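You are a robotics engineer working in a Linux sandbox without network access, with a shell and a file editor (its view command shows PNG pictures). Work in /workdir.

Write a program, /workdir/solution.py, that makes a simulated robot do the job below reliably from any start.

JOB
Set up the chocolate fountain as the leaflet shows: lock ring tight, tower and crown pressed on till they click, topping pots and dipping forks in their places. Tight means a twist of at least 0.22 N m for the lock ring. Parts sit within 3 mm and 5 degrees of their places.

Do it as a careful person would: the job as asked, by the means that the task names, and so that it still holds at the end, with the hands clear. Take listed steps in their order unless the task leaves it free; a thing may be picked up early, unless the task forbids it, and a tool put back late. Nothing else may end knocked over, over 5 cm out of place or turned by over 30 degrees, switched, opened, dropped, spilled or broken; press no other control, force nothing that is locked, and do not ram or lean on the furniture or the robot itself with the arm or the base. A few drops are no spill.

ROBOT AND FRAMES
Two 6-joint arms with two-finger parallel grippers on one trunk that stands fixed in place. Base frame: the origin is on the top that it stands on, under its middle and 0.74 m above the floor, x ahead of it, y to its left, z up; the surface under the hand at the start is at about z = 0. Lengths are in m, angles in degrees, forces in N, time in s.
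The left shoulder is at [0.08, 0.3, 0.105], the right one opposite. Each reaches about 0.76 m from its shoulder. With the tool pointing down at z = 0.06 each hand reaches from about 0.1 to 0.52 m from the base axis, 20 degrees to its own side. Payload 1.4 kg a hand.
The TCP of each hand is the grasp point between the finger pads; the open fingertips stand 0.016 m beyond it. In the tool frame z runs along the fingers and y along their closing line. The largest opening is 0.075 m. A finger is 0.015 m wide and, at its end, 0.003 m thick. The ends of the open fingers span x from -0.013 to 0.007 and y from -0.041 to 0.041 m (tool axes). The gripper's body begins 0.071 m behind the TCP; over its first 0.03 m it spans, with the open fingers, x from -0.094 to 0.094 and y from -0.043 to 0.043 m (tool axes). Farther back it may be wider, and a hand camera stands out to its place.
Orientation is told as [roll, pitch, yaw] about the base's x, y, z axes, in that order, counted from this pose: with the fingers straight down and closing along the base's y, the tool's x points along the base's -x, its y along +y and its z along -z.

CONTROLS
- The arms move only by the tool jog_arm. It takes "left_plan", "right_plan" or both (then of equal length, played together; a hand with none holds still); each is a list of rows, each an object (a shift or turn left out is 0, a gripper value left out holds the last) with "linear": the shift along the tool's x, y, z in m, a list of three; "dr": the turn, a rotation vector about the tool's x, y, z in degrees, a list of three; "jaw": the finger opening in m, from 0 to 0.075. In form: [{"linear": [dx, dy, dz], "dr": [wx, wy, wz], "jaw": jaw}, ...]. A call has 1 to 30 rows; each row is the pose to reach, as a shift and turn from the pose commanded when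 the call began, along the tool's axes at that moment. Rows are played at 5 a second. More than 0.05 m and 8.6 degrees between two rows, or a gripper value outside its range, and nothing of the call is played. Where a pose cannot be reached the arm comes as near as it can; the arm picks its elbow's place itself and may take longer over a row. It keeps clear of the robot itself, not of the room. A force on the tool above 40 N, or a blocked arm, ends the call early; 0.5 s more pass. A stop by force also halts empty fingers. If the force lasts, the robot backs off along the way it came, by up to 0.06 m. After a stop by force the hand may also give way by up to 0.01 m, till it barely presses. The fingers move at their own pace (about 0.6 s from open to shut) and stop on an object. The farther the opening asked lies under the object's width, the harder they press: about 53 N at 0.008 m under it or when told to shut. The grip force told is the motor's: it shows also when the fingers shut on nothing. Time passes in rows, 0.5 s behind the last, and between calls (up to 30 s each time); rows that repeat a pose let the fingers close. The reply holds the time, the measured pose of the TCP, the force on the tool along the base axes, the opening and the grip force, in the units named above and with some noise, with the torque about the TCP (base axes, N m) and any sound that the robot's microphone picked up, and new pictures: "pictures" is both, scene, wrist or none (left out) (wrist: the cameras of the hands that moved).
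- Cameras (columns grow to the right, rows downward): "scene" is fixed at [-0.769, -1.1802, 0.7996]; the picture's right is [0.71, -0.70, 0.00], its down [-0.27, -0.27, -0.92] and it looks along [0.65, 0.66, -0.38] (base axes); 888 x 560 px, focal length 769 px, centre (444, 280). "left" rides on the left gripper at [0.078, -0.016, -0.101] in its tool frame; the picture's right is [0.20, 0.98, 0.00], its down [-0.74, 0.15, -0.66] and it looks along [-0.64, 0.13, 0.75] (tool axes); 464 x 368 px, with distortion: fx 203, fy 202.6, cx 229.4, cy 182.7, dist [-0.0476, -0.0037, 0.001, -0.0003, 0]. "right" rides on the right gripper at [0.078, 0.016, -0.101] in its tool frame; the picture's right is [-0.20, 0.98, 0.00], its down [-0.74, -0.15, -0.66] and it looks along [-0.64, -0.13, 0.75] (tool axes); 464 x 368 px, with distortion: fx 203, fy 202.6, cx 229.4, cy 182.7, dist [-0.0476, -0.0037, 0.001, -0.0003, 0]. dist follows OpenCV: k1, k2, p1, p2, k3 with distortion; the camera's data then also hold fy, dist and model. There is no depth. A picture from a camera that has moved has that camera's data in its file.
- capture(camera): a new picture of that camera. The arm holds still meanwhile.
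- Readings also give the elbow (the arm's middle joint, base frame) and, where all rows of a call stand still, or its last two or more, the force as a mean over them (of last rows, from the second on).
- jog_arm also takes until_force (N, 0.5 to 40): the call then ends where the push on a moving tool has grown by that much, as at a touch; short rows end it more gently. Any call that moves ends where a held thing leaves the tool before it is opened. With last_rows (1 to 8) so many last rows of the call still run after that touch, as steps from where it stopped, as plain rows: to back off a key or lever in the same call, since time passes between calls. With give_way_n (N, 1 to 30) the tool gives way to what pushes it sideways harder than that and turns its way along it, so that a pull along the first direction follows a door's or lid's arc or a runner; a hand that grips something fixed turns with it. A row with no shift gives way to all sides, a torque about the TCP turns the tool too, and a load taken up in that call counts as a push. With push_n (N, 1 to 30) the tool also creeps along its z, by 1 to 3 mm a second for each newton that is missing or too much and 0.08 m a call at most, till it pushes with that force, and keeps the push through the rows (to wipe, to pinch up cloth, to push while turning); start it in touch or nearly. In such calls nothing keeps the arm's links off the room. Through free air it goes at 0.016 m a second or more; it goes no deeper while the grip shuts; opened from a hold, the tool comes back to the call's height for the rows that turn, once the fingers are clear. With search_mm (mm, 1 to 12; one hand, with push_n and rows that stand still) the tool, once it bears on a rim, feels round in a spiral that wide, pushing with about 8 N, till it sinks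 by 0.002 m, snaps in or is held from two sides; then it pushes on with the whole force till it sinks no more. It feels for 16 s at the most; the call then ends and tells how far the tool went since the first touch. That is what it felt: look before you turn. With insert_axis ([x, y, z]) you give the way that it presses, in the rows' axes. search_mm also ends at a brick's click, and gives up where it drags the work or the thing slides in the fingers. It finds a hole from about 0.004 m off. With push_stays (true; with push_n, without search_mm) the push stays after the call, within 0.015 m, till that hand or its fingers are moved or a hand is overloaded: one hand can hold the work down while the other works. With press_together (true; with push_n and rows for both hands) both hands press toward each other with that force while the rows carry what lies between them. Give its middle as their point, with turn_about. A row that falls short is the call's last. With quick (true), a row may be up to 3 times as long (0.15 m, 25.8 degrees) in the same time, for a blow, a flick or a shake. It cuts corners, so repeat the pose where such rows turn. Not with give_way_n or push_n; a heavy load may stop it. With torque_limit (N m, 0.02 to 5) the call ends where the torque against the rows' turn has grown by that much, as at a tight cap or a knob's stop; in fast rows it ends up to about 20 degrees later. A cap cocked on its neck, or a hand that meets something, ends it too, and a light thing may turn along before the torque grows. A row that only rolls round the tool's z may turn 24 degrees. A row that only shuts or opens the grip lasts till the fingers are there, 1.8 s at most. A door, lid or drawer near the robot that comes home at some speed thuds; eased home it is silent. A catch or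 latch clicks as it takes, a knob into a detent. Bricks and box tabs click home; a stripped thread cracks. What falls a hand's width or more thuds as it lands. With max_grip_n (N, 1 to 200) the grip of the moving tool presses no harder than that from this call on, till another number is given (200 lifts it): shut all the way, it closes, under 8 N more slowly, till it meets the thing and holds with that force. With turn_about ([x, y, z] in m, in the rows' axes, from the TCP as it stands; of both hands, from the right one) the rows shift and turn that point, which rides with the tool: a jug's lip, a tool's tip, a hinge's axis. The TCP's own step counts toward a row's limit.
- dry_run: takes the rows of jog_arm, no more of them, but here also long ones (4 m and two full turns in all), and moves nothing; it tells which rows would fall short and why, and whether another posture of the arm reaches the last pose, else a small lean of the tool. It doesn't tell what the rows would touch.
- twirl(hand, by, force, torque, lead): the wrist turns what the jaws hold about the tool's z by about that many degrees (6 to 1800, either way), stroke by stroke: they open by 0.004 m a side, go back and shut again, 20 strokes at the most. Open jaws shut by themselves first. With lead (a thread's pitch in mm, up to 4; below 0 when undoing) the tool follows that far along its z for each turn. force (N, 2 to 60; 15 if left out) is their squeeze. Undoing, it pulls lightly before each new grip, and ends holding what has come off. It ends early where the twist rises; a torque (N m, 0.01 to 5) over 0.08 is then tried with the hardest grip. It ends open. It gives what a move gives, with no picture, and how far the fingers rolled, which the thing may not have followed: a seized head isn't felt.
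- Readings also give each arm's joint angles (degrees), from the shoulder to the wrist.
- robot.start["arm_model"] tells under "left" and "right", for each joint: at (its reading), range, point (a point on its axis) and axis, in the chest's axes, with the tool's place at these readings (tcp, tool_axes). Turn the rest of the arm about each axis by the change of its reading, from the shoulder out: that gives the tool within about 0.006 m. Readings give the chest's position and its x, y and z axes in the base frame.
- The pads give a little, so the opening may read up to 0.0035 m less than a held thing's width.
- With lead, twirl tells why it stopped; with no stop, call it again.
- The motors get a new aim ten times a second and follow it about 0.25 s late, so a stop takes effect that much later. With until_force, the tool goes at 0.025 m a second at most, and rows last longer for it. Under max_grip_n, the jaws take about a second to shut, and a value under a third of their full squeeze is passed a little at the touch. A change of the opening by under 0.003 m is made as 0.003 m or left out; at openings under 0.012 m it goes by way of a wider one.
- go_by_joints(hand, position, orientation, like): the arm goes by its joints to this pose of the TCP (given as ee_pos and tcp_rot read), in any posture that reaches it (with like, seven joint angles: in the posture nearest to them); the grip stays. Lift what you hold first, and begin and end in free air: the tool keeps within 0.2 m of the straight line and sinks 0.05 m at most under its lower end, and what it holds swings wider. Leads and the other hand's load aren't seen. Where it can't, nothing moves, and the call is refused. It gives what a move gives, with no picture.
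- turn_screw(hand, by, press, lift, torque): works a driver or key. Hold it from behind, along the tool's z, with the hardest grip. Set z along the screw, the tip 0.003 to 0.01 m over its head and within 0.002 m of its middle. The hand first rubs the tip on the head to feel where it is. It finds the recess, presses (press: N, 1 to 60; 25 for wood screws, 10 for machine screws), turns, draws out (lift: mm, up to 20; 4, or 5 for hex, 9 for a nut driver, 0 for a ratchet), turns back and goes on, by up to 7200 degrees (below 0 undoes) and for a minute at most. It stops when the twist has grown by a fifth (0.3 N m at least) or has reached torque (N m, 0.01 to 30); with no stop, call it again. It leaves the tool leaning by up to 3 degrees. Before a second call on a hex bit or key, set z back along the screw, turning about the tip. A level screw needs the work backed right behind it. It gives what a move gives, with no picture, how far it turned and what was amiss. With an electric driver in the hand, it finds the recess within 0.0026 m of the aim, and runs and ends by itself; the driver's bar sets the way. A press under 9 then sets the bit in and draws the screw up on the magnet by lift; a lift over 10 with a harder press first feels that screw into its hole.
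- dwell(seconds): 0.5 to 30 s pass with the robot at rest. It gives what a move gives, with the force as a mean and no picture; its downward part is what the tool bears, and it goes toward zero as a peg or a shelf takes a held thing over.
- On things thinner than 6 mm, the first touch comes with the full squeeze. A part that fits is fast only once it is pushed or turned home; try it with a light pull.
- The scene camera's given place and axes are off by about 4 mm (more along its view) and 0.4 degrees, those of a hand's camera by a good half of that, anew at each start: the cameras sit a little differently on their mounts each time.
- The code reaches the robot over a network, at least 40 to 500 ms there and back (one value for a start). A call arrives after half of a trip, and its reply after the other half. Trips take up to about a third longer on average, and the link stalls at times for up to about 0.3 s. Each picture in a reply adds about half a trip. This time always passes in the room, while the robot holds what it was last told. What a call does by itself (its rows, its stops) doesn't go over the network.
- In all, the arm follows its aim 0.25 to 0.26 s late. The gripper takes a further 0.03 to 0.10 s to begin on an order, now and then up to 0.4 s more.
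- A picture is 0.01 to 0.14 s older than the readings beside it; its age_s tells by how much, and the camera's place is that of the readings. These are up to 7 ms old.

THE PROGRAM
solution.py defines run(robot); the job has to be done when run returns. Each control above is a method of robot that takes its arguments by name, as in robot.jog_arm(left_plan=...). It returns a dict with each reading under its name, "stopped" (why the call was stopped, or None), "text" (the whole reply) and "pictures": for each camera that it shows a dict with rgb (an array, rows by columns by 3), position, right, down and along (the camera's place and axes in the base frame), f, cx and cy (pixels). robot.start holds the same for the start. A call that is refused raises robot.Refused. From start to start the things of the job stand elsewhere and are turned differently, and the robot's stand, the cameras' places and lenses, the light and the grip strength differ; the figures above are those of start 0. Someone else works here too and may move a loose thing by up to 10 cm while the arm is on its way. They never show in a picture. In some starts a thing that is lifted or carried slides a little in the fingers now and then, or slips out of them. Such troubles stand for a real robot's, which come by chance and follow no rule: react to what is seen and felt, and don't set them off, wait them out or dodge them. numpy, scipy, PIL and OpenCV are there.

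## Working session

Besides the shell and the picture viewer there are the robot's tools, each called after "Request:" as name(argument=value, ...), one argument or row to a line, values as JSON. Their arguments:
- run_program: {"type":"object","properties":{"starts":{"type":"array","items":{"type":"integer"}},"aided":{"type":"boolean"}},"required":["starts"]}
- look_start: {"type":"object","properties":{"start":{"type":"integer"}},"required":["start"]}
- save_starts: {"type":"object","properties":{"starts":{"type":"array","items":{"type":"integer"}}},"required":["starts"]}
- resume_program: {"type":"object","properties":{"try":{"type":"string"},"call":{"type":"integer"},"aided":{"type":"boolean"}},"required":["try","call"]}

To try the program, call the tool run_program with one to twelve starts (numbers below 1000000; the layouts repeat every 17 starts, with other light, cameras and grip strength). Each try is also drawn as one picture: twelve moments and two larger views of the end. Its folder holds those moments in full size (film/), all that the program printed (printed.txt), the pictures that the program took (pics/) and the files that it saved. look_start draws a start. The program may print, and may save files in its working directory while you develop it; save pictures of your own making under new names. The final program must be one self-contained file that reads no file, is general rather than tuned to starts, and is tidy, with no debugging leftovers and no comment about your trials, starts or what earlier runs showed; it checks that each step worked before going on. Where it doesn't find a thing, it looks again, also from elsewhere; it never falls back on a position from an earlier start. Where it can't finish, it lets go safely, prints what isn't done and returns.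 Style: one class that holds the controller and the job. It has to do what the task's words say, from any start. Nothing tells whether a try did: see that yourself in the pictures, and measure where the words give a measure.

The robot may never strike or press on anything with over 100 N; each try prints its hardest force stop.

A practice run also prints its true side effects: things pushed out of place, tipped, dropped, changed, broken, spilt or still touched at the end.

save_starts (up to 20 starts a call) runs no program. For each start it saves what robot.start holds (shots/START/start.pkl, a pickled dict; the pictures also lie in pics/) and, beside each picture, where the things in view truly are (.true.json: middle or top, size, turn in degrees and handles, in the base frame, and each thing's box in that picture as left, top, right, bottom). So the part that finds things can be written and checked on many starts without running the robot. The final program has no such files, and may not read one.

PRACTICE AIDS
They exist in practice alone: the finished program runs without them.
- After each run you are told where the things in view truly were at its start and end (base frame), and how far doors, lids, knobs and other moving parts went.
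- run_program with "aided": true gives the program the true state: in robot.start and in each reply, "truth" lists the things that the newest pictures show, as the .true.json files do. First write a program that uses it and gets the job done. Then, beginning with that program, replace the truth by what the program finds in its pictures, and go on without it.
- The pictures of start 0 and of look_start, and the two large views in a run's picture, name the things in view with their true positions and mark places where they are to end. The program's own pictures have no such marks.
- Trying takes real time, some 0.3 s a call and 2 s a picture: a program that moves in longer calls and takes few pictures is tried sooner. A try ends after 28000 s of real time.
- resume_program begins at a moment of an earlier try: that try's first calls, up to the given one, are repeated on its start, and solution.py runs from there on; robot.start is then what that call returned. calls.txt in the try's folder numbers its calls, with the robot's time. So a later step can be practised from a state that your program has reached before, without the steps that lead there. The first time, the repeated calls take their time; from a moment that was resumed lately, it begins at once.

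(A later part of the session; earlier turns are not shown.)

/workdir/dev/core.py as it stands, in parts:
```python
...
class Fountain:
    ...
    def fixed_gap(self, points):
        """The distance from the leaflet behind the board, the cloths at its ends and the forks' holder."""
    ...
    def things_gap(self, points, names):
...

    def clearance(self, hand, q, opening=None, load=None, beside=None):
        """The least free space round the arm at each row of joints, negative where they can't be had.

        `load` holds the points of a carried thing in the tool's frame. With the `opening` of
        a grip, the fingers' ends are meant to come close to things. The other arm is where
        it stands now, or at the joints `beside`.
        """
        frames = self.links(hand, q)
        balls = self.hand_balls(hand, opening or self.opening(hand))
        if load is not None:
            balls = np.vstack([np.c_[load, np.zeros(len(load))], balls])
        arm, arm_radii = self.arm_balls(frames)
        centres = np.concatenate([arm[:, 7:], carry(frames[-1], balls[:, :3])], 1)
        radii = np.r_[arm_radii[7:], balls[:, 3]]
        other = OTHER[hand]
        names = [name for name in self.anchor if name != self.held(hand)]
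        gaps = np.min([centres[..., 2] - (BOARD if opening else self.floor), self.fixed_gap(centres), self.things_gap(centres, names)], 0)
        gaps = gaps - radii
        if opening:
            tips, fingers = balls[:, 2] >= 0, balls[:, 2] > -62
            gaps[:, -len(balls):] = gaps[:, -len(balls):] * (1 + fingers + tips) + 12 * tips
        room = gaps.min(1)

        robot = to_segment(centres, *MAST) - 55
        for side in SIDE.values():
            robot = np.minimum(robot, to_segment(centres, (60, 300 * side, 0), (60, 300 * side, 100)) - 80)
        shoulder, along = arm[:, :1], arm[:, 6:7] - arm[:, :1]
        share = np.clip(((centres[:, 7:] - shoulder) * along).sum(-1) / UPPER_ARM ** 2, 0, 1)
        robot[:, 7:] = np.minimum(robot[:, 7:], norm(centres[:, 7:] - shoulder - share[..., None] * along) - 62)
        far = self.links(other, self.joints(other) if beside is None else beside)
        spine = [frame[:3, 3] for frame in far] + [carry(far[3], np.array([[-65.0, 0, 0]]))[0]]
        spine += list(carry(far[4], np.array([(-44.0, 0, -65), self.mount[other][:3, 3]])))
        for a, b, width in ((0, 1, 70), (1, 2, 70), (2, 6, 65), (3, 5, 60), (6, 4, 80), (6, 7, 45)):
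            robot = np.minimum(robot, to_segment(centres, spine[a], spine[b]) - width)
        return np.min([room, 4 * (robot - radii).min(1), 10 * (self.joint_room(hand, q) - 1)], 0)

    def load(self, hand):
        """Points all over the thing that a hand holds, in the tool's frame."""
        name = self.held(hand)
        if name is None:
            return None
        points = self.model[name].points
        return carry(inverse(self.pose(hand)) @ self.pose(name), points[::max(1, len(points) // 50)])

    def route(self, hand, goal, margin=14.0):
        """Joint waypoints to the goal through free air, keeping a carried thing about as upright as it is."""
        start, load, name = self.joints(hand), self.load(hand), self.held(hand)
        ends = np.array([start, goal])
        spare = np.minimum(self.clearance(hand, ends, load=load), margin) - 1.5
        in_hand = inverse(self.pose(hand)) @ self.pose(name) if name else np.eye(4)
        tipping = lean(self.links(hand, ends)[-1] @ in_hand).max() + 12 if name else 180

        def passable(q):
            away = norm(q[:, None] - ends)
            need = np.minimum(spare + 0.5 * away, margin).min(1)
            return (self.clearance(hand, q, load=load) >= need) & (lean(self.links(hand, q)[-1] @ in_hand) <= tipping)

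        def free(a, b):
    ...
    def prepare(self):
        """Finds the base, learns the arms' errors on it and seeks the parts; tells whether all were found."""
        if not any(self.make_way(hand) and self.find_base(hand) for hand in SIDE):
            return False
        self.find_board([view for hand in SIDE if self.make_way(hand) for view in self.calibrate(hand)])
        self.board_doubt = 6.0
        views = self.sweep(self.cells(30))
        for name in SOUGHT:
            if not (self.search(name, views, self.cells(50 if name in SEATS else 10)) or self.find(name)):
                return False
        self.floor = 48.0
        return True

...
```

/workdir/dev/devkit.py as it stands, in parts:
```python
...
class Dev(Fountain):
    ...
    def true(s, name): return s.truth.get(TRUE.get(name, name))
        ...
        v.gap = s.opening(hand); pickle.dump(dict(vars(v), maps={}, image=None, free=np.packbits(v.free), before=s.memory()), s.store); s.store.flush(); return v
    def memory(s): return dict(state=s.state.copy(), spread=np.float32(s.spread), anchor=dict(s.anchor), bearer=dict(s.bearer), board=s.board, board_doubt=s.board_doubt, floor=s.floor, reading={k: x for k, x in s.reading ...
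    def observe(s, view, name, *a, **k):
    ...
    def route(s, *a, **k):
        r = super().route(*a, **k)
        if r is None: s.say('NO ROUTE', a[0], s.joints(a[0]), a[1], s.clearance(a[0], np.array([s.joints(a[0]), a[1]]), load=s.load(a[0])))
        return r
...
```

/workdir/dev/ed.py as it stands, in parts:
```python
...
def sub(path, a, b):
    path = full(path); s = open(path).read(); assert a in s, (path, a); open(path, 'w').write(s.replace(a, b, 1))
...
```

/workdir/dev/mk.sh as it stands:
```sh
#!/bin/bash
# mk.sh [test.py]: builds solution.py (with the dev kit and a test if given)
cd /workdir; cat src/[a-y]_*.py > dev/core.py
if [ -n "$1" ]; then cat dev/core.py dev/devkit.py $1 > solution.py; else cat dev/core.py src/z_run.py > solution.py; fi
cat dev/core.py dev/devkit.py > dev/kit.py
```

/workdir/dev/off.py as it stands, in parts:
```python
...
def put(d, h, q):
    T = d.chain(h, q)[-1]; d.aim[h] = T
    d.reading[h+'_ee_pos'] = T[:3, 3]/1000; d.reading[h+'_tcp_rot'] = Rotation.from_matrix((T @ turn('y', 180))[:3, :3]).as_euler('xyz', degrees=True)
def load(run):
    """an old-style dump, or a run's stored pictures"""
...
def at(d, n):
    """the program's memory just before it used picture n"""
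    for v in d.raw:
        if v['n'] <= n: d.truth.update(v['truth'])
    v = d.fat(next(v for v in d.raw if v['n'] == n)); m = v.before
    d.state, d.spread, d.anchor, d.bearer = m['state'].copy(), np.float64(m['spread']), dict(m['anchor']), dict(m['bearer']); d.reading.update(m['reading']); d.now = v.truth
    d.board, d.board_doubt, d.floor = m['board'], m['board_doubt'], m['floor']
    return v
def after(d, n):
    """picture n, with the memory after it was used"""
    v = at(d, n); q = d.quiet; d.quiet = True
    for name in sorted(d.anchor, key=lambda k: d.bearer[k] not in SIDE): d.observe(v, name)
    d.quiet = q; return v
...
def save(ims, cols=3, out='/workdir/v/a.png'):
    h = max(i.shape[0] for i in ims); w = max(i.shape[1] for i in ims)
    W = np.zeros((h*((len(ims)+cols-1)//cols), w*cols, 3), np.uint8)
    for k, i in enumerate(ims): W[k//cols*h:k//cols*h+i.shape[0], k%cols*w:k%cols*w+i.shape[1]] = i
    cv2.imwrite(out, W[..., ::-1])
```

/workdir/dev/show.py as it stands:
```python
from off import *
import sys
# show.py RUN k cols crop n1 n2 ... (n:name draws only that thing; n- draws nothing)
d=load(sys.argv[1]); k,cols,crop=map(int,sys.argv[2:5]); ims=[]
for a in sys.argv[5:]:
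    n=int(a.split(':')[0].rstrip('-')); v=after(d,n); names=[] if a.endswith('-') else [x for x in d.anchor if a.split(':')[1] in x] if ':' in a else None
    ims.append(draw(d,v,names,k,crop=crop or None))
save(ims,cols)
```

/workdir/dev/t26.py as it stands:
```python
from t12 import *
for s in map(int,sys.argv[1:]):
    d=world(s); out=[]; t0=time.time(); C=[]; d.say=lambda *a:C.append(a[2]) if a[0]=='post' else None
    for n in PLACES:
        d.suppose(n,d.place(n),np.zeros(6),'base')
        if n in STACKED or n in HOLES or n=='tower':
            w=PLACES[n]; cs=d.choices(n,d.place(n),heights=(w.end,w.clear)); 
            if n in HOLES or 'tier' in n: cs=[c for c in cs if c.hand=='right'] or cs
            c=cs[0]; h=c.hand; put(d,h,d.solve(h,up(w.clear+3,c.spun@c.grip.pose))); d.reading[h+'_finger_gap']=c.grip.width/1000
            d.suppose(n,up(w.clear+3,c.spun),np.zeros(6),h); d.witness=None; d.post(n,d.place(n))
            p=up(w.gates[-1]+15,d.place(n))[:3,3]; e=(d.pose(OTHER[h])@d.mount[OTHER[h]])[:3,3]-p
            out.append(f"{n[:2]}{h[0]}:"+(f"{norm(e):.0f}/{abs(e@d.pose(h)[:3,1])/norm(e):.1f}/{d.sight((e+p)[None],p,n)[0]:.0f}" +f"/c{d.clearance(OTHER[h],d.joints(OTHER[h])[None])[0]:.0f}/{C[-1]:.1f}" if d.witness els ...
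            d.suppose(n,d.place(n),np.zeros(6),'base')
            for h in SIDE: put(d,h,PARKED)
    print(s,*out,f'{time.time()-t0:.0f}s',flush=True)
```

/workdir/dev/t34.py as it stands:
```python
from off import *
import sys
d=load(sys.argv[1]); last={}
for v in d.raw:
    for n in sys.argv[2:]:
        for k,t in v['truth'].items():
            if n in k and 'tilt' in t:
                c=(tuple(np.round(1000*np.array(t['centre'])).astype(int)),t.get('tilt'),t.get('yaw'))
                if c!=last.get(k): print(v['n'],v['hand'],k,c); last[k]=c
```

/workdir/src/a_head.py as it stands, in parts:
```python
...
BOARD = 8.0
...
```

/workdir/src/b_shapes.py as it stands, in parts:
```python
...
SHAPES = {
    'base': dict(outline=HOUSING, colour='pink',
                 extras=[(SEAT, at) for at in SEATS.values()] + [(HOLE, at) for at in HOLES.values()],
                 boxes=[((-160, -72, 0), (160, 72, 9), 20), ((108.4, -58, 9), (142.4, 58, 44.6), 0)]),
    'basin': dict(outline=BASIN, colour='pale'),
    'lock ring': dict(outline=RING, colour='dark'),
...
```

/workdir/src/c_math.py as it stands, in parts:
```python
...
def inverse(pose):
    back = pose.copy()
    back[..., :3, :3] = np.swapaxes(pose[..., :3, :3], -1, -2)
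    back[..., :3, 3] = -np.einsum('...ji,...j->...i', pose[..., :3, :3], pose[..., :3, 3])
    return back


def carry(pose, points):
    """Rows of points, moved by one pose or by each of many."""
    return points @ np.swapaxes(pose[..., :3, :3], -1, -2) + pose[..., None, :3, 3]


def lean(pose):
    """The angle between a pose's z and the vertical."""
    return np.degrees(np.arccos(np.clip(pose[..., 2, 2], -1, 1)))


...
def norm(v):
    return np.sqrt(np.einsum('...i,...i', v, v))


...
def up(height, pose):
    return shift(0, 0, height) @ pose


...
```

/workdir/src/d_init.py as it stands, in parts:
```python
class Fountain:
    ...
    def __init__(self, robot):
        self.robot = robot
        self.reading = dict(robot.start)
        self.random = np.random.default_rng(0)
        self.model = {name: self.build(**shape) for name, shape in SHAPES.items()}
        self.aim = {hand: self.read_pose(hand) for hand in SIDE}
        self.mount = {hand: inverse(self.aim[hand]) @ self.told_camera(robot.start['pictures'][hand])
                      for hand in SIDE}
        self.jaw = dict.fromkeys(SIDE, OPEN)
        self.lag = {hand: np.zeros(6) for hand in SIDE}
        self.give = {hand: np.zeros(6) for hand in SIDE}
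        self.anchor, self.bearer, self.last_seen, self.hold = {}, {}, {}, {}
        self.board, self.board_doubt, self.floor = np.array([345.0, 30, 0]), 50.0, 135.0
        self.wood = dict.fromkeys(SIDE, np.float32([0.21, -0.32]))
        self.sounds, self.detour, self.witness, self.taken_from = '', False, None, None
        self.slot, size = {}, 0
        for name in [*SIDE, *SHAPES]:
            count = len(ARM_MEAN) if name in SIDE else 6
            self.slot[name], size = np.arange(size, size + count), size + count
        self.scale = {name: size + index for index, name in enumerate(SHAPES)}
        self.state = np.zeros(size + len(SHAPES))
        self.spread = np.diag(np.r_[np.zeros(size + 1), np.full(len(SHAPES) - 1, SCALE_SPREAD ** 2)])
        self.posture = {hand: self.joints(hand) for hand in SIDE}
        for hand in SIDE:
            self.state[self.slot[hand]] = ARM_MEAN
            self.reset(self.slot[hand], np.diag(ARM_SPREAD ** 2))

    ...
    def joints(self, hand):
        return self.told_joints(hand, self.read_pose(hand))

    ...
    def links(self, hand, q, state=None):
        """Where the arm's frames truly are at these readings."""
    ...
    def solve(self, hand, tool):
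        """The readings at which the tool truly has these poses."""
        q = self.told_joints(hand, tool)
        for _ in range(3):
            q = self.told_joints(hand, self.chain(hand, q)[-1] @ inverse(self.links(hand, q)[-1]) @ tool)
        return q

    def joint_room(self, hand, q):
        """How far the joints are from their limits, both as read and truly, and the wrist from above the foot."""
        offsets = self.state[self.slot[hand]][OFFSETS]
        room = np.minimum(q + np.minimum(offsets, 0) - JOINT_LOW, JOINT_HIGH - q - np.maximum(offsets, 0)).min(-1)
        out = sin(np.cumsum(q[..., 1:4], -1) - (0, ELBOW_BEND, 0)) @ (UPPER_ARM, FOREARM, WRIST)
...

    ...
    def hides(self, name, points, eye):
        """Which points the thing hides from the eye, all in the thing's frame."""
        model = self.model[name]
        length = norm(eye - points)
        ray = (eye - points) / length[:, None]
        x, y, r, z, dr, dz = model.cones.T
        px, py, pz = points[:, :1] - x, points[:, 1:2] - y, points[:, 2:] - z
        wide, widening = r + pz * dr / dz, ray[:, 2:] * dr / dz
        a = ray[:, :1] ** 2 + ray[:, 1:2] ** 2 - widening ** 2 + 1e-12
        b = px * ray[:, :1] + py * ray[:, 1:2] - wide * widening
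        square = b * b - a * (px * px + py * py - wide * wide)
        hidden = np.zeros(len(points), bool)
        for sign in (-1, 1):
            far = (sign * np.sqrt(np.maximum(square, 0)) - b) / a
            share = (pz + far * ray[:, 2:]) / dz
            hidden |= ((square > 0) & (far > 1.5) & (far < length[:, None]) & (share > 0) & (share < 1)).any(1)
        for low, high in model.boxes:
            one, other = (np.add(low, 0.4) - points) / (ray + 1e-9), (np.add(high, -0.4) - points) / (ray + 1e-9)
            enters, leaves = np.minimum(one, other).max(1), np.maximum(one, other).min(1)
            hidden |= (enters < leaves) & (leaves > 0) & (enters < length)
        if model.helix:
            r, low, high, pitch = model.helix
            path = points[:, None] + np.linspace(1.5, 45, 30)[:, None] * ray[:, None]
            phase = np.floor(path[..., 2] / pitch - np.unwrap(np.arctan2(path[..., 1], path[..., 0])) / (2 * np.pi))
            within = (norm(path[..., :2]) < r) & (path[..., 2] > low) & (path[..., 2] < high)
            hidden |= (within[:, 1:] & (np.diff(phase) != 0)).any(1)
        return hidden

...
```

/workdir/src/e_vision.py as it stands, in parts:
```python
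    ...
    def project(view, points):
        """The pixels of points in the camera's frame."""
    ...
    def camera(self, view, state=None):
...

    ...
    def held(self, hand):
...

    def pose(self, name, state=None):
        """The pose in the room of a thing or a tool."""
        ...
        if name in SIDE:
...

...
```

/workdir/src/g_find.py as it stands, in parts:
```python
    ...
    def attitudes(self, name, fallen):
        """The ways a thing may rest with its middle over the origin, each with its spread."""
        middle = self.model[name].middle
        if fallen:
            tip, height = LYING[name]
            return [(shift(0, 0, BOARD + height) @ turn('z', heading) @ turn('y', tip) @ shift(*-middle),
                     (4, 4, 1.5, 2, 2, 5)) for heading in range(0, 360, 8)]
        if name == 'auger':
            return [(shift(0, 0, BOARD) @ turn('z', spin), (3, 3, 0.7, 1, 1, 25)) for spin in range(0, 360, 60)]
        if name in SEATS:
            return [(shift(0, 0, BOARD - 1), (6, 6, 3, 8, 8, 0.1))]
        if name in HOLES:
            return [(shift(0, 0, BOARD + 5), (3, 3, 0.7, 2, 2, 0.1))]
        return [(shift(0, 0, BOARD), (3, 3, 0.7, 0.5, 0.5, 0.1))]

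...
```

```bash
cd /workdir/dev; for r in 033_start56 033_start58 033_start59 033_start61 033_start63 033_start65 033_start67 033_start54 034_start59 034_start65; do echo $r; python t34.py $r holder | cut -c1-80; done; python - <<'E'
from off import *
d=load('034_start54'); print([(v['n'],v['hand']) for v in d.raw if 150<v['n']<200]); 
for v in d.raw:
    if 'fork holder' in v['truth']: print(v['truth']['fork holder']); break
for v in d.raw:
    if 'red dipping fork' in v['truth']: print(v['truth']['red dipping fork']); break
d=load('034_start61'); print([(v['n'],v['hand']) for v in d.raw if 140<v['n']<200])
E
```

```text
033_start56
22 right fork holder ((482, -330, 23), 0, 0.0)
524 right fork holder ((481, -329, 23), 0, -1.0)
033_start58
23 right fork holder ((480, -322, 23), 0, 0.0)
033_start59
22 right fork holder ((482, -330, 23), 0, 0.0)
033_start61
7 left fork holder ((482, -330, 23), 0, 0.0)
495 left fork holder ((484, -329, 23), 0, 2.0)
523 right fork holder ((484, -329, 23), 0, 3.0)
565 right fork holder ((483, -329, 23), 0, 2.0)
033_start63
7 left fork holder ((432, -380, 23), 0, 0.0)
033_start65
11 left fork holder ((482, -330, 23), 0, 0.0)
033_start67
23 right fork holder ((482, -330, 23), 0, 0.0)
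033_start54
22 right fork holder ((482, -330, 23), 0, 0.0)
589 right fork holder ((481, -330, 23), 0, -1.0)
034_start59
22 right fork holder ((482, -330, 23), 0, 0.0)
034_start65
11 left fork holder ((482, -330, 23), 0, 0.0)
[(152, 'left'), (155, 'right'), (157, 'right'), (163, 'right'), (165, 'left'), (167, 'right'), (168, 'left'), (171, 'right'), (172, 'left'), (174, 'right'), (175, 'left'), (177, 'right'), (178, 'left'), (182, 'right'), (183, 'right'), (184, 'left'), (187, 'right'), (189, 'right'), (191, 'right'), (193, 'right'), (196, 'right'), (198, 'right')]
{'name': 'fork holder', 'centre': [0.482, -0.33, 0.023], 'size': [0.04, 0.12, 0.03], 'yaw': 0.0, 'tilt': 0, 'foot_top_z': [0.008, 0.038]}
{'name': 'red dipping fork', 'centre': [0.482, -0.372, 0.066], 'size': [0.012, 0.012, 0.105], 'yaw': -90.0, 'tilt': 0, 'foot_top_z': [0.013, 0.118]}
[(142, 'right'), (145, 'right'), (151, 'right'), (153, 'left'), (155, 'right'), (156, 'left'), (159, 'right'), (160, 'left'), (162, 'right'), (163, 'left'), (165, 'right'), (166, 'left'), (170, 'right'), (171, 'right'), (172, 'left'), (175, 'right'), (177, 'right'), (182, 'right'), (184, 'left'), (186, 'right'), (187, 'left'), (191, 'right'), (192, 'left'), (194, 'right'), (195, 'left'), (197, 'right'), (198, 'left'), (199, 'right')]
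```

```bash
cd /workdir/dev; python show.py 034_start54 1 3 0 155- 157- 163- 165- 187- 196- && cp ../v/a.png ../v/b.png; python show.py 034_start61 1 3 0 151- 175- 177- 182- 184- 194-
```

```text
(no output)
```

View /workdir/v/b.png

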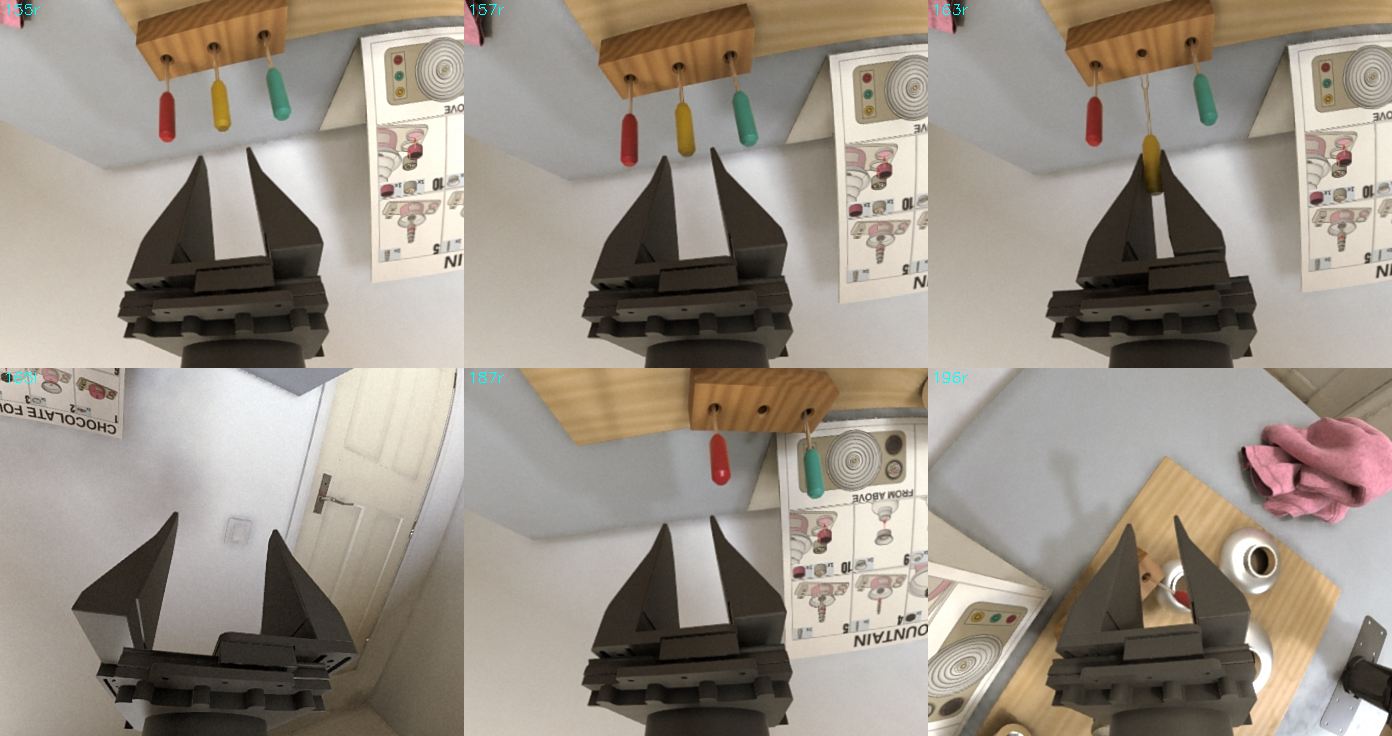

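View /workdir/v/a.png

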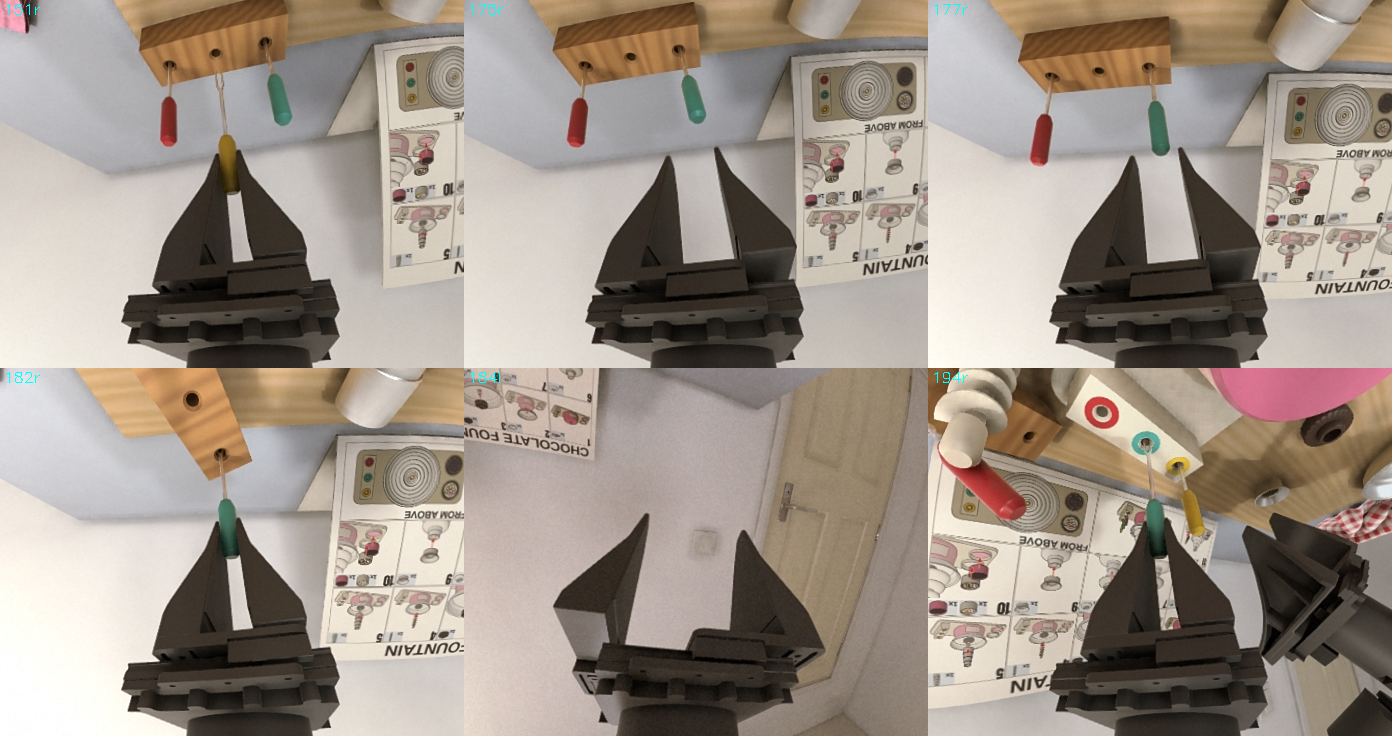

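```bash
cd /workdir/dev; cat > t35.py <<'E'
from off import *
import sys
# zoom on a fork's tip: RUN name n...
d=load(sys.argv[1]); name=sys.argv[2]+' fork'; ims=[]
for n in map(int,sys.argv[3:]):
    v=after(d,n); u=d.project(v,carry(inverse(d.camera(v))@d.pose(name),np.array([[0,0,18.]])))[0]
    im=cv2.resize(cv2.getRectSubPix(v.lens['rgb'],(70,70),tuple(map(float,u))),None,fx=5,fy=5,interpolation=cv2.INTER_CUBIC)
    cv2.putText(im,f'{n}{v.hand[0]}',(3,14),0,.5,(0,255,255),1); ims.append(im)
save(ims,4)
E
python t35.py 034_start61 teal 186 187 191 192 194 195 199 200 204 205 209 210; grep -h WALL ../runs/034*/dev.txt | sed 's/  */ /g'; grep -h -E "ytool|REST" ../runs/034*/dev.txt | sed 's/  */ /g'; python - <<'E'
import json,glob
f=glob.glob('/workdir/shots/0/pics/*scene*.true.json')[0]; J=json.load(open(f)); print(type(J), list(J)[:3] if isinstance(J,dict) else [t['name'] for t in J])
E
```

```text
[212] WALL 0 tip [-2.2 -1.1 4.7] mid [-1.4 -1.2] lean 0.8 [1.2, 0.4, 0.4] [ -2.1 -124. 77.6] lean 0.8 true [ -1 -123 79] 1
[217] WALL 180 tip [0.6 2.4 5.7] mid [1.5 2.4] lean 1.0 [-1.0, 0.3, -0.3] [ 1.4 -127. 78.6] lean 1.0 true [ 1 -125 80] 1
[222] WALL 90 tip [-0.8 0.4 5.8] mid [ 0.1 -0.1] lean 1.1 [-0.6, 1.4, 0.2] [ -1. -125.5 78.7] lean 1.1 true [ 0 -125 80] 1
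[227] WALL 270 tip [-0.9 0.6 4.9] mid [-1.1 1.1] lean 0.6 [-0.3, -0.7, -0.3] [ 0.2 -124.3 77.8] lean 0.6 true [ 1 -124 79] 2
[200] WALL 0 tip [-0.6 1.3 8.5] mid [-1. 1.3] lean 0.4 [1.4, 1.0, 1.3] [122.8 -19.7 81.5] lean 0.4 true [122 -20 82] 0
[205] WALL 180 tip [ 3. -1.6 7.6] mid [ 2.9 -1.7] lean 0.2 [-0.4, 0.0, -0.7] [126.2 -23.3 80.5] lean 0.2 true [124 -22 82] 0
[210] WALL 90 tip [-0.5 -0.1 8.9] mid [-0.9 -0.5] lean 0.6 [1.0, 0.7, 0.7] [122.7 -21.5 81.8] lean 0.6 true [122 -21 83] 1
[215] WALL 270 tip [0.1 0.8 9.4] mid [0.4 1.2] lean 0.5 [-0.7, -0.9, -0.5] [124.1 -20. 82.3] lean 0.5 true [123 -20 83] 0
[218] WALL 0 tip [-1. -1. 5.5] mid [-0.5 -1.8] lean 1.0 [1.2, -0.7, 0.2] [ -27.5 -121.8 78.4] lean 1.0 true [ -29 -121 79] 1
[223] WALL 180 tip [0.1 1.1 5.7] mid [0.6 1. ] lean 0.5 [-1.5, 0.5, -0.4] [ -25.3 -123.5 78.6] lean 0.5 true [ -26 -123 79] 1
[228] WALL 90 tip [-0. -1.4 6.1] mid [ 1. -1.8] lean 1.2 [0.6, 1.3, 0.4] [ -28.1 -123.2 79. ] lean 1.2 true [ -29 -123 80] 0
[233] WALL 270 tip [-1.4 -3.7 4.6] mid [-1.8 -1.8] lean 2.1 [-0.6, -1.3, -1.0] [ -27.6 -120.5 77.5] lean 2.1 true [ -28 -120 78] 2
[184] REST tip [ 0.6 -0. -0.6] mid [0.7 2.4] lean 2.7 [-37.2 127.7 72.3] lean 2.7 true [-37 127 74] 2
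[418] REST tip [-1.2 -0.4 0. ] mid [2.2 1.9] lean 4.5 [ 43.5 125.9 72.8] lean 4.5 true [ 43 126 74] 4
[179] REST tip [ 1. -0. -0.2] mid [-1.2 -1.6] lean 3.0 [ 37.4 -124.5 72.6] lean 3.0 true [ 38 -123 74] 3
[207] ytool -125.4
[239] REST tip [1.5 1.1 0.1] mid [-2.2 -2. ] lean 5.2 [ -3. -123.2 72.8] lean 5.2 true [ -2 -122 73] 5
[274] REST tip [ 0.8 0.6 -0.8] mid [ 0.2 -1.5] lean 2.3 [ -42.4 -125.3 72.1] lean 2.3 true [ -42 -125 74] 3
[172] REST tip [ 0.7 0.1 -0. ] mid [-2.2 1.4] lean 3.4 [128.4 20.1 72.8] lean 3.4 true [128 20 74] 4
[195] ytool 144.7
[227] REST tip [ 0.5 -0.3 -0.4] mid [-2.1 1.9] lean 3.7 [121.9 -18.9 72.4] lean 3.7 true [121 -19 74] 4
[190] REST tip [0.7 0.7 0.2] mid [-2. -1.8] lean 4.0 [ 12. -128.6 73. ] lean 4.0 true [ 10 -128 73] 4
[213] ytool -105.2
[245] REST tip [-1.3 0.6 -0.1] mid [-2.2 -3.5] lean 4.6 [ -29. -119.8 72.7] lean 4.6 true [ -30 -119 73] 5
[276] REST tip [ 0.5 0. -0.1] mid [ 0.2 -2.2] lean 2.4 [ -67.4 -114.1 72.8] lean 2.4 true [ -69 -113 74] 3
<class 'dict'> ['time_s', 'things']
```

View /workdir/v/a.png

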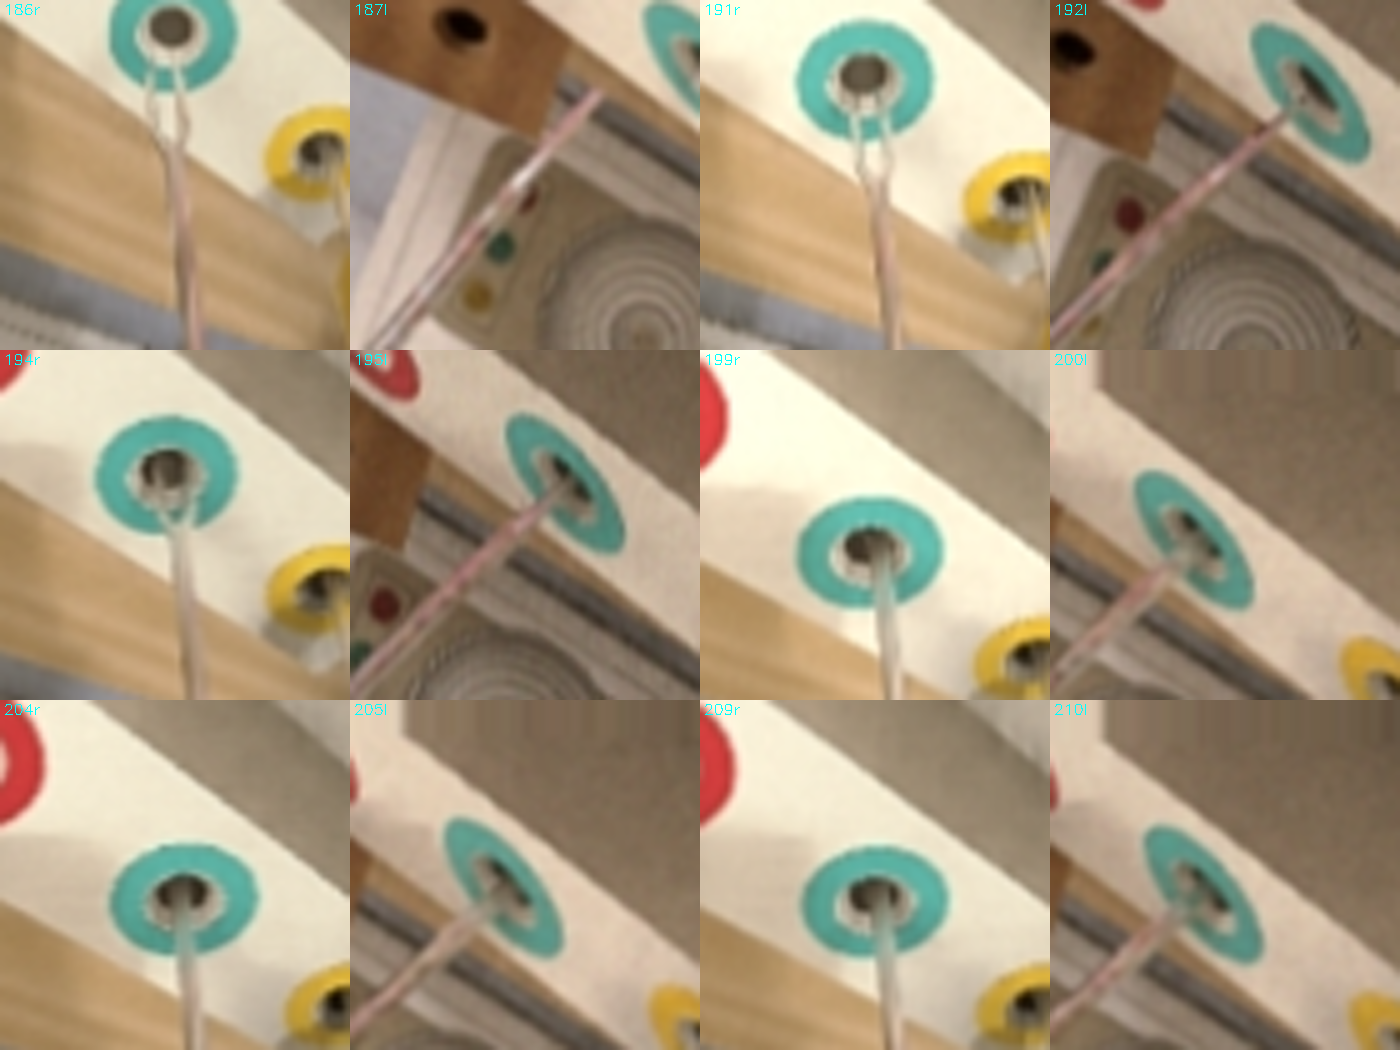

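```bash
cd /workdir; cp -r src dev/src_bak4; cat dev/ed.py; cat > dev/e1.py <<'E'
from ed import *
sub('f_motion', '''    def clearance(self, hand, q, opening=None, load=None, beside=None):
        """The least free space round the arm at each row of joints, negative where they can't be had.
''', '''    def clearance(self, hand, q, *args, **options):
        return self.clearances(hand, q, *args, **options).min(1)

    def clearances(self, hand, q, opening=None, load=None, beside=None):
        """For each row of joints: the room over the table, from fixtures, things and the robot, and of the joints.
''')
sub('f_motion', '''        gaps = np.min([centres[..., 2] - (BOARD if opening else self.floor), self.fixed_gap(centres), self.things_gap(centres, names)], 0)
        gaps = gaps - radii
        if opening:
            tips, fingers = balls[:, 2] >= 0, balls[:, 2] > -62
            gaps[:, -len(balls):] = gaps[:, -len(balls):] * (1 + fingers + tips) + 12 * tips
        room = gaps.min(1)
''', '''        unseen = max([BOARD + self.model[name].height for name in SHAPES if name not in self.anchor] + [48])
        height = centres[..., 2] - (BOARD if opening else unseen)
        gaps = np.array([height, self.fixed_gap(centres), self.things_gap(centres, names)]) - radii
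        if opening:
            tips, fingers = balls[:, 2] >= 0, balls[:, 2] > -62
            gaps[..., -len(balls):] = gaps[..., -len(balls):] * (1 + fingers + tips) + 12 * tips
''')
sub('f_motion', '''        return np.min([room, 4 * (robot - radii).min(1), 10 * (self.joint_room(hand, q) - 1)], 0)
''', '''        return np.c_[gaps.min(2).T, 4 * (robot - radii).min(1), 10 * (self.joint_room(hand, q) - 1)]
''')
sub('f_motion', '''        points = self.model[name].points
        return carry(inverse(self.pose(hand)) @ self.pose(name), points[::max(1, len(points) // 50)])
''', '''        model = self.model[name]
        points = np.vstack([model.points[::max(1, len(model.points) // 50)], model.sides[::8, [2, 1, 3]]])
        return carry(inverse(self.pose(hand)) @ self.pose(name), points)
''')
sub('f_motion', '''        spare = np.minimum(self.clearance(hand, ends, load=load), margin) - 1.5
''', '''        spare = np.minimum(self.clearances(hand, ends, load=load), margin) - 1.5
''')
sub('f_motion', '''            away = norm(q[:, None] - ends)
            need = np.minimum(spare + 0.5 * away, margin).min(1)
            return (self.clearance(hand, q, load=load) >= need) & (lean(self.links(hand, q)[-1] @ in_hand) <= tipping)
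''', '''            need = np.minimum(spare + 0.7 * norm(q[:, None] - ends)[..., None], margin).min(1)
            clear = (self.clearances(hand, q, load=load) >= need).all(1)
            return clear & (lean(self.links(hand, q)[-1] @ in_hand) <= tipping)
''')
sub('d_init', 'self.board, self.board_doubt, self.floor = np.array([345.0, 30, 0]), 50.0, 135.0', 'self.board, self.board_doubt = np.array([345.0, 30, 0]), 50.0')
sub('j_job', '''        self.floor = 48.0
''', '')
sub('g_find', "(3, 3, 0.7, 2, 2, 0.1))]", "(3, 3, 0.7, 5, 5, 0.1))]")
E
cd dev; python e1.py; sed -i 's/ floor=s.floor,//' devkit.py; sed -i "s/d.board, d.board_doubt, d.floor = m\['board'\], m\['board_doubt'\], m\['floor'\]/d.board, d.board_doubt = m['board'], m['board_doubt']/" off.py; grep -n floor ../src/* devkit.py off.py t12.py t26.py | grep -v np.floor
```

```text
def full(path): return '/workdir/' + (path if '/' in path else 'src/' + path)
def sub(path, a, b):
    path = full(path); s = open(path).read(); assert a in s, (path, a); open(path, 'w').write(s.replace(a, b, 1))
def between(path, a, b, new):
    """replaces from a up to (not including) b; b None = to the end"""
    path = full(path); s = open(path).read(); i = s.index(a); j = len(s) if b is None else s.index(b, i + 1); open(path, 'w').write(s[:i] + new + s[j:])
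../src/d_init.py:16:        self.board, self.board_doubt, self.floor = np.array([345.0, 30, 0]), 50.0, 135.0
../src/f_motion.py:69:        gaps = np.min([centres[..., 2] - (BOARD if opening else self.floor), self.fixed_gap(centres), self.things_gap(centres, names)], 0)
../src/j_job.py:14:        self.floor = 48.0
t12.py:5:    d=fresh(s); T=lay(s); d.floor=48; d.board_doubt=4Traceback (most recent call last):
  File "/workdir/dev/e1.py", line 2, in <module>
    sub('f_motion', '''    def clearance(self, hand, q, opening=None, load=None, beside=None):
    ~~~^^^^^^^^^^^^^^^^^^^^^^^^^^^^^^^^^^^^^^^^^^^^^^^^^^^^^^^^^^^^^^^^^^^^^^^^^^^^^^^^^^^^^^^
            """The least free space round the arm at each row of joints, negative where they can't be had.
            ^^^^^^^^^^^^^^^^^^^^^^^^^^^^^^^^^^^^^^^^^^^^^^^^^^^^^^^^^^^^^^^^^^^^^^^^^^^^^^^^^^^^^^^^^^^^^^
    ...<4 lines>...
            """For each row of joints: the room over the table, from fixtures, things and the robot, and of the joints.
            ^^^^^^^^^^^^^^^^^^^^^^^^^^^^^^^^^^^^^^^^^^^^^^^^^^^^^^^^^^^^^^^^^^^^^^^^^^^^^^^^^^^^^^^^^^^^^^^^^^^^^^^^^^^
    ''')
    ^^^^
  File "/workdir/dev/ed.py", line 3, in sub
    path = full(path); s = open(path).read(); assert a in s, (path, a); open(path, 'w').write(s.replace(a, b, 1))
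                           ~~~~^^^^^^
FileNotFoundError: [Errno 2] No such file or directory: '/workdir/src/f_motion'
```

```bash
cd /workdir/dev; sed -i "1s/.*/def full(path): return '\/workdir\/' + (path if '\/' in path else 'src\/' + path.removesuffix('.py') + '.py')/" ed.py; python e1.py; grep -n floor ../src/* | grep -v np.floor; ./mk.sh; cat > t36.py <<'E'
from off import *
import sys
# replays the travels of a run with the present route planner
for run in sys.argv[1:]:
    d=load(run); out=[]; t0=time.process_time(); last={}; bad=0; n=0; det=0
    for v in d.raw:
        h=v['hand']; m=v['before']
        if h in last and norm(v['q']-last[h]['q'])>25 and len(m['anchor'])==14:
            at(d,v['n']); q0=last[h]['q']; put(d,h,q0)
            if d.held(h) and last[h]['before']['bearer'].get(d.held(h))!=h: last[h]=v; continue
            t=time.process_time(); r=d.route(h,v['q']); t=time.process_time()-t; n+=1
            if r is None: bad+=1
            elif len(r)>1: det+=1
            if r is None or t>3: print(run,v['n'],h,d.held(h),r and len(r),f'{t:.1f}s')
        last[h]=v
    print(run,n,'routes',det,'detours',bad,'failed',f'{time.process_time()-t0:.0f}s')
E
for r in 56 58 59 61; do python t36.py 033_start$r > /tmp/o$r 2>&1 & done; wait; cat /tmp/o56 /tmp/o58 /tmp/o59 /tmp/o61 | cut -c1-200; nproc
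```

```text
NO ROUTE right [ 71.1 -24.4 134.4 -15.6 112.9   2.3] [ 71.5 -16.9 150.7 -40.7 113.7   2.2] [2.  3.5]
033_start56 240 right tower None 4.4s
NO ROUTE right [62.1 -0.9 83.3 51.  90.6 -2.5] [-16.1 -35.1  85.5  69.4  89.1  -0.9] [-279.7   33. ]
033_start56 414 right None None 5.9s
033_start56 46 routes 32 detours 2 failed 34s
NO ROUTE right [ 66.7 -24.6 112.2  18.8  92.2   4.1] [ 67.  -27.4 133.9  -1.4  92.3   4.3] [-3.   4.1]
033_start58 266 right tower None 5.7s
NO ROUTE right [64.3 15.2 53.8 82.7 88.1  4. ] [65.4  7.5 77.5 65.6 89.2  4.7] [ 31.6 -35.3]
033_start58 309 right large tier None 6.7s
033_start58 518 left pink pot 5 7.7s
033_start58 48 routes 27 detours 2 failed 42s
033_start59 123 left lock ring 2 4.0s
NO ROUTE right [56.2 -8.9 92.6 40.2 86.2  2.5] [ 56.2 -12.8 115.1  20.4  86.2   2.5] [0.5 3.5]
033_start59 244 right tower None 4.9s
NO ROUTE right [57.4 16.7 53.  79.2 90.4  6.8] [57.7  8.7 76.2 62.4 90.7  6.8] [ 10.1 -85. ]
033_start59 292 right large tier None 6.8s
033_start59 47 routes 33 detours 2 failed 37s
033_start61 106 left None 3 4.1s
NO ROUTE right [ 30.2   7.5  89.9  65.1  33.  109.2] [ 30.3   8.2 108.7  44.5  32.6 109.8] [2.  3.2]
033_start61 228 right tower None 2.2s
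033_start61 240 right None 3 4.5s
NO ROUTE left [69.8 45.4 56.9 38.1 87.   2. ] [50.1 -2.2 80.  63.1 88.3  2.6] [-290.5  -10.9]
033_start61 285 left large tier None 5.8s
NO ROUTE left [-16.4  43.5  58.4  80.9  74.   80. ] [ 68.1  50.7  49.1  78.5 101.9 -95. ] [  0.7 -14.7]
033_start61 435 left pink pot None 14.3s
033_start61 495 left None 4 5.0s
033_start61 49 routes 27 detours 3 failed 56s
2
```

```bash
cd /workdir/dev; sed 's/  */ /g' ../runs/033_start61/dev.txt | grep -A12 "fetch pink" | cut -c1-160; cat > t37.py <<'E'
from off import *
d=load('033_start61'); vs=[v for v in d.raw if v['hand']=='left' and 425<v['n']<440]; print([v['n'] for v in vs])
a=[v for v in vs if v['n']<435][-1]; v=at(d,435); print(d.joints('right'), d.clearances('left',np.array([a['q'],v.q]),load=d.load('left')))
put(d,'left',a['q'])
for k in range(3):
    t=time.time(); r=d.route('left',d.solve('left',up(6,d.links('left',v.q)[-1]))); print(r and len(r),time.time()-t)
E
python t37.py
```

```text
[421] fetch pink pot False ('left', 19, -15, 47)
[427] l pink pot: NO 0.42 n216 s0 [209.6 320.4 22.7] lean 3.4 true [209 319 24] 0
[430] gap 46.2 47 [-0.1 0.4 2.6 -0.2 0.2 -0.1]
[432] NO ROUTE left [-16.4 43.5 58.4 80.9 74. 80. ] [ 78.2 28.5 85.1 79.3 94.8 -29.3] [ 0.6 -7. ]
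[439] l pink pot: NO 0.35 n189 s5 [ 24. -145.7 32.8] lean 0.3 true [ 22 -147 34] 0
[439] align 1.5 -0.3 0.1 [ 22.3 -146.9 33.7] lean 0.1 true [ 22 -147 34] 0
[443] align 1.9 0.7 3.4 [ 24.7 -146.4 34.7] lean 3.4 true [ 23 -147 35] 0
[447] align 0.5 0.8 0.5 [ 24. -146.9 34.8] lean 0.5 true [ 23 -147 36] 3
[449] sink -2 [ 0.2 -0.3 0.6] [0.5, -2.3, 2.0] [ 23.5 -146.5 23.7] lean 0.6 true [ 23 -147 25] 3
[453] released [0.7, 0.72]
[453] fetch pink pot False ('left', 18, -15, 47)
[463] gap 45.9 47 [ 0.3 0.4 -1.8 -0.3 0. 0.1]
[468] post right 0.0 [ 27.9 2.6 100.7 61.3 44.1 -80.2]
[475] align 0.2 -0.7 0.3 [-128.6 -13.1 44.3] lean 0.3 true [-129 -13 44] 1
[478] r pink pot: NO unseen [-127.2 -12.4 36.7] lean 0.4 true [-127 -13 37] 1
[478] sink 0 [1.1 3. 0.6] [0.6, 0.9, 0.9] [-127.3 -12.6 37. ] lean 0.6 true [-127 -13 37] 1
[482] released [0.54, 0.56]
[482] INSTALL pink pot True [-128.3 -12.9 34. ] lean 0.0 true [-126 -13 34] 0
[482] CK pink pot t=905 wall 2615 cpu 352 rss 268 free 1622
[482] fetch yellow fork False ('right', 22, 30, 12)
[491] gap 10.9 12 [ 0.2 -0.3 0.1 -0.1 -0. -0. ]
[496] post left -0.9 [ 9.8 -7.1 124.2 22.7 65.8 29. ]
[502] align 0.4 0.2 0.4 [129.8 18.6 110.1] lean 0.4 true [129 19 111] 1
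[427, 432, 435, 439]
[-14.6 -34.8  84.5  70.2  90.2   0.1] [[  0.7  38.8  33.  622.3  60.7]
 [-14.7  63.9  23.6 343.2  84.6]]
NO ROUTE left [-16.4  43.5  58.4  80.9  74.   80. ] [ 68.1  50.9  47.5  80.  101.9 -95.1] [ 0.7 -8.7]
None 9.847617864608765
NO ROUTE left [-16.4  43.5  58.4  80.9  74.   80. ] [ 68.1  50.9  47.5  80.  101.9 -95.1] [ 0.7 -8.7]
None 14.87600040435791
NO ROUTE left [-16.4  43.5  58.4  80.9  74.   80. ] [ 68.1  50.9  47.5  80.  101.9 -95.1] [ 0.7 -8.7]
None 8.864584684371948
```

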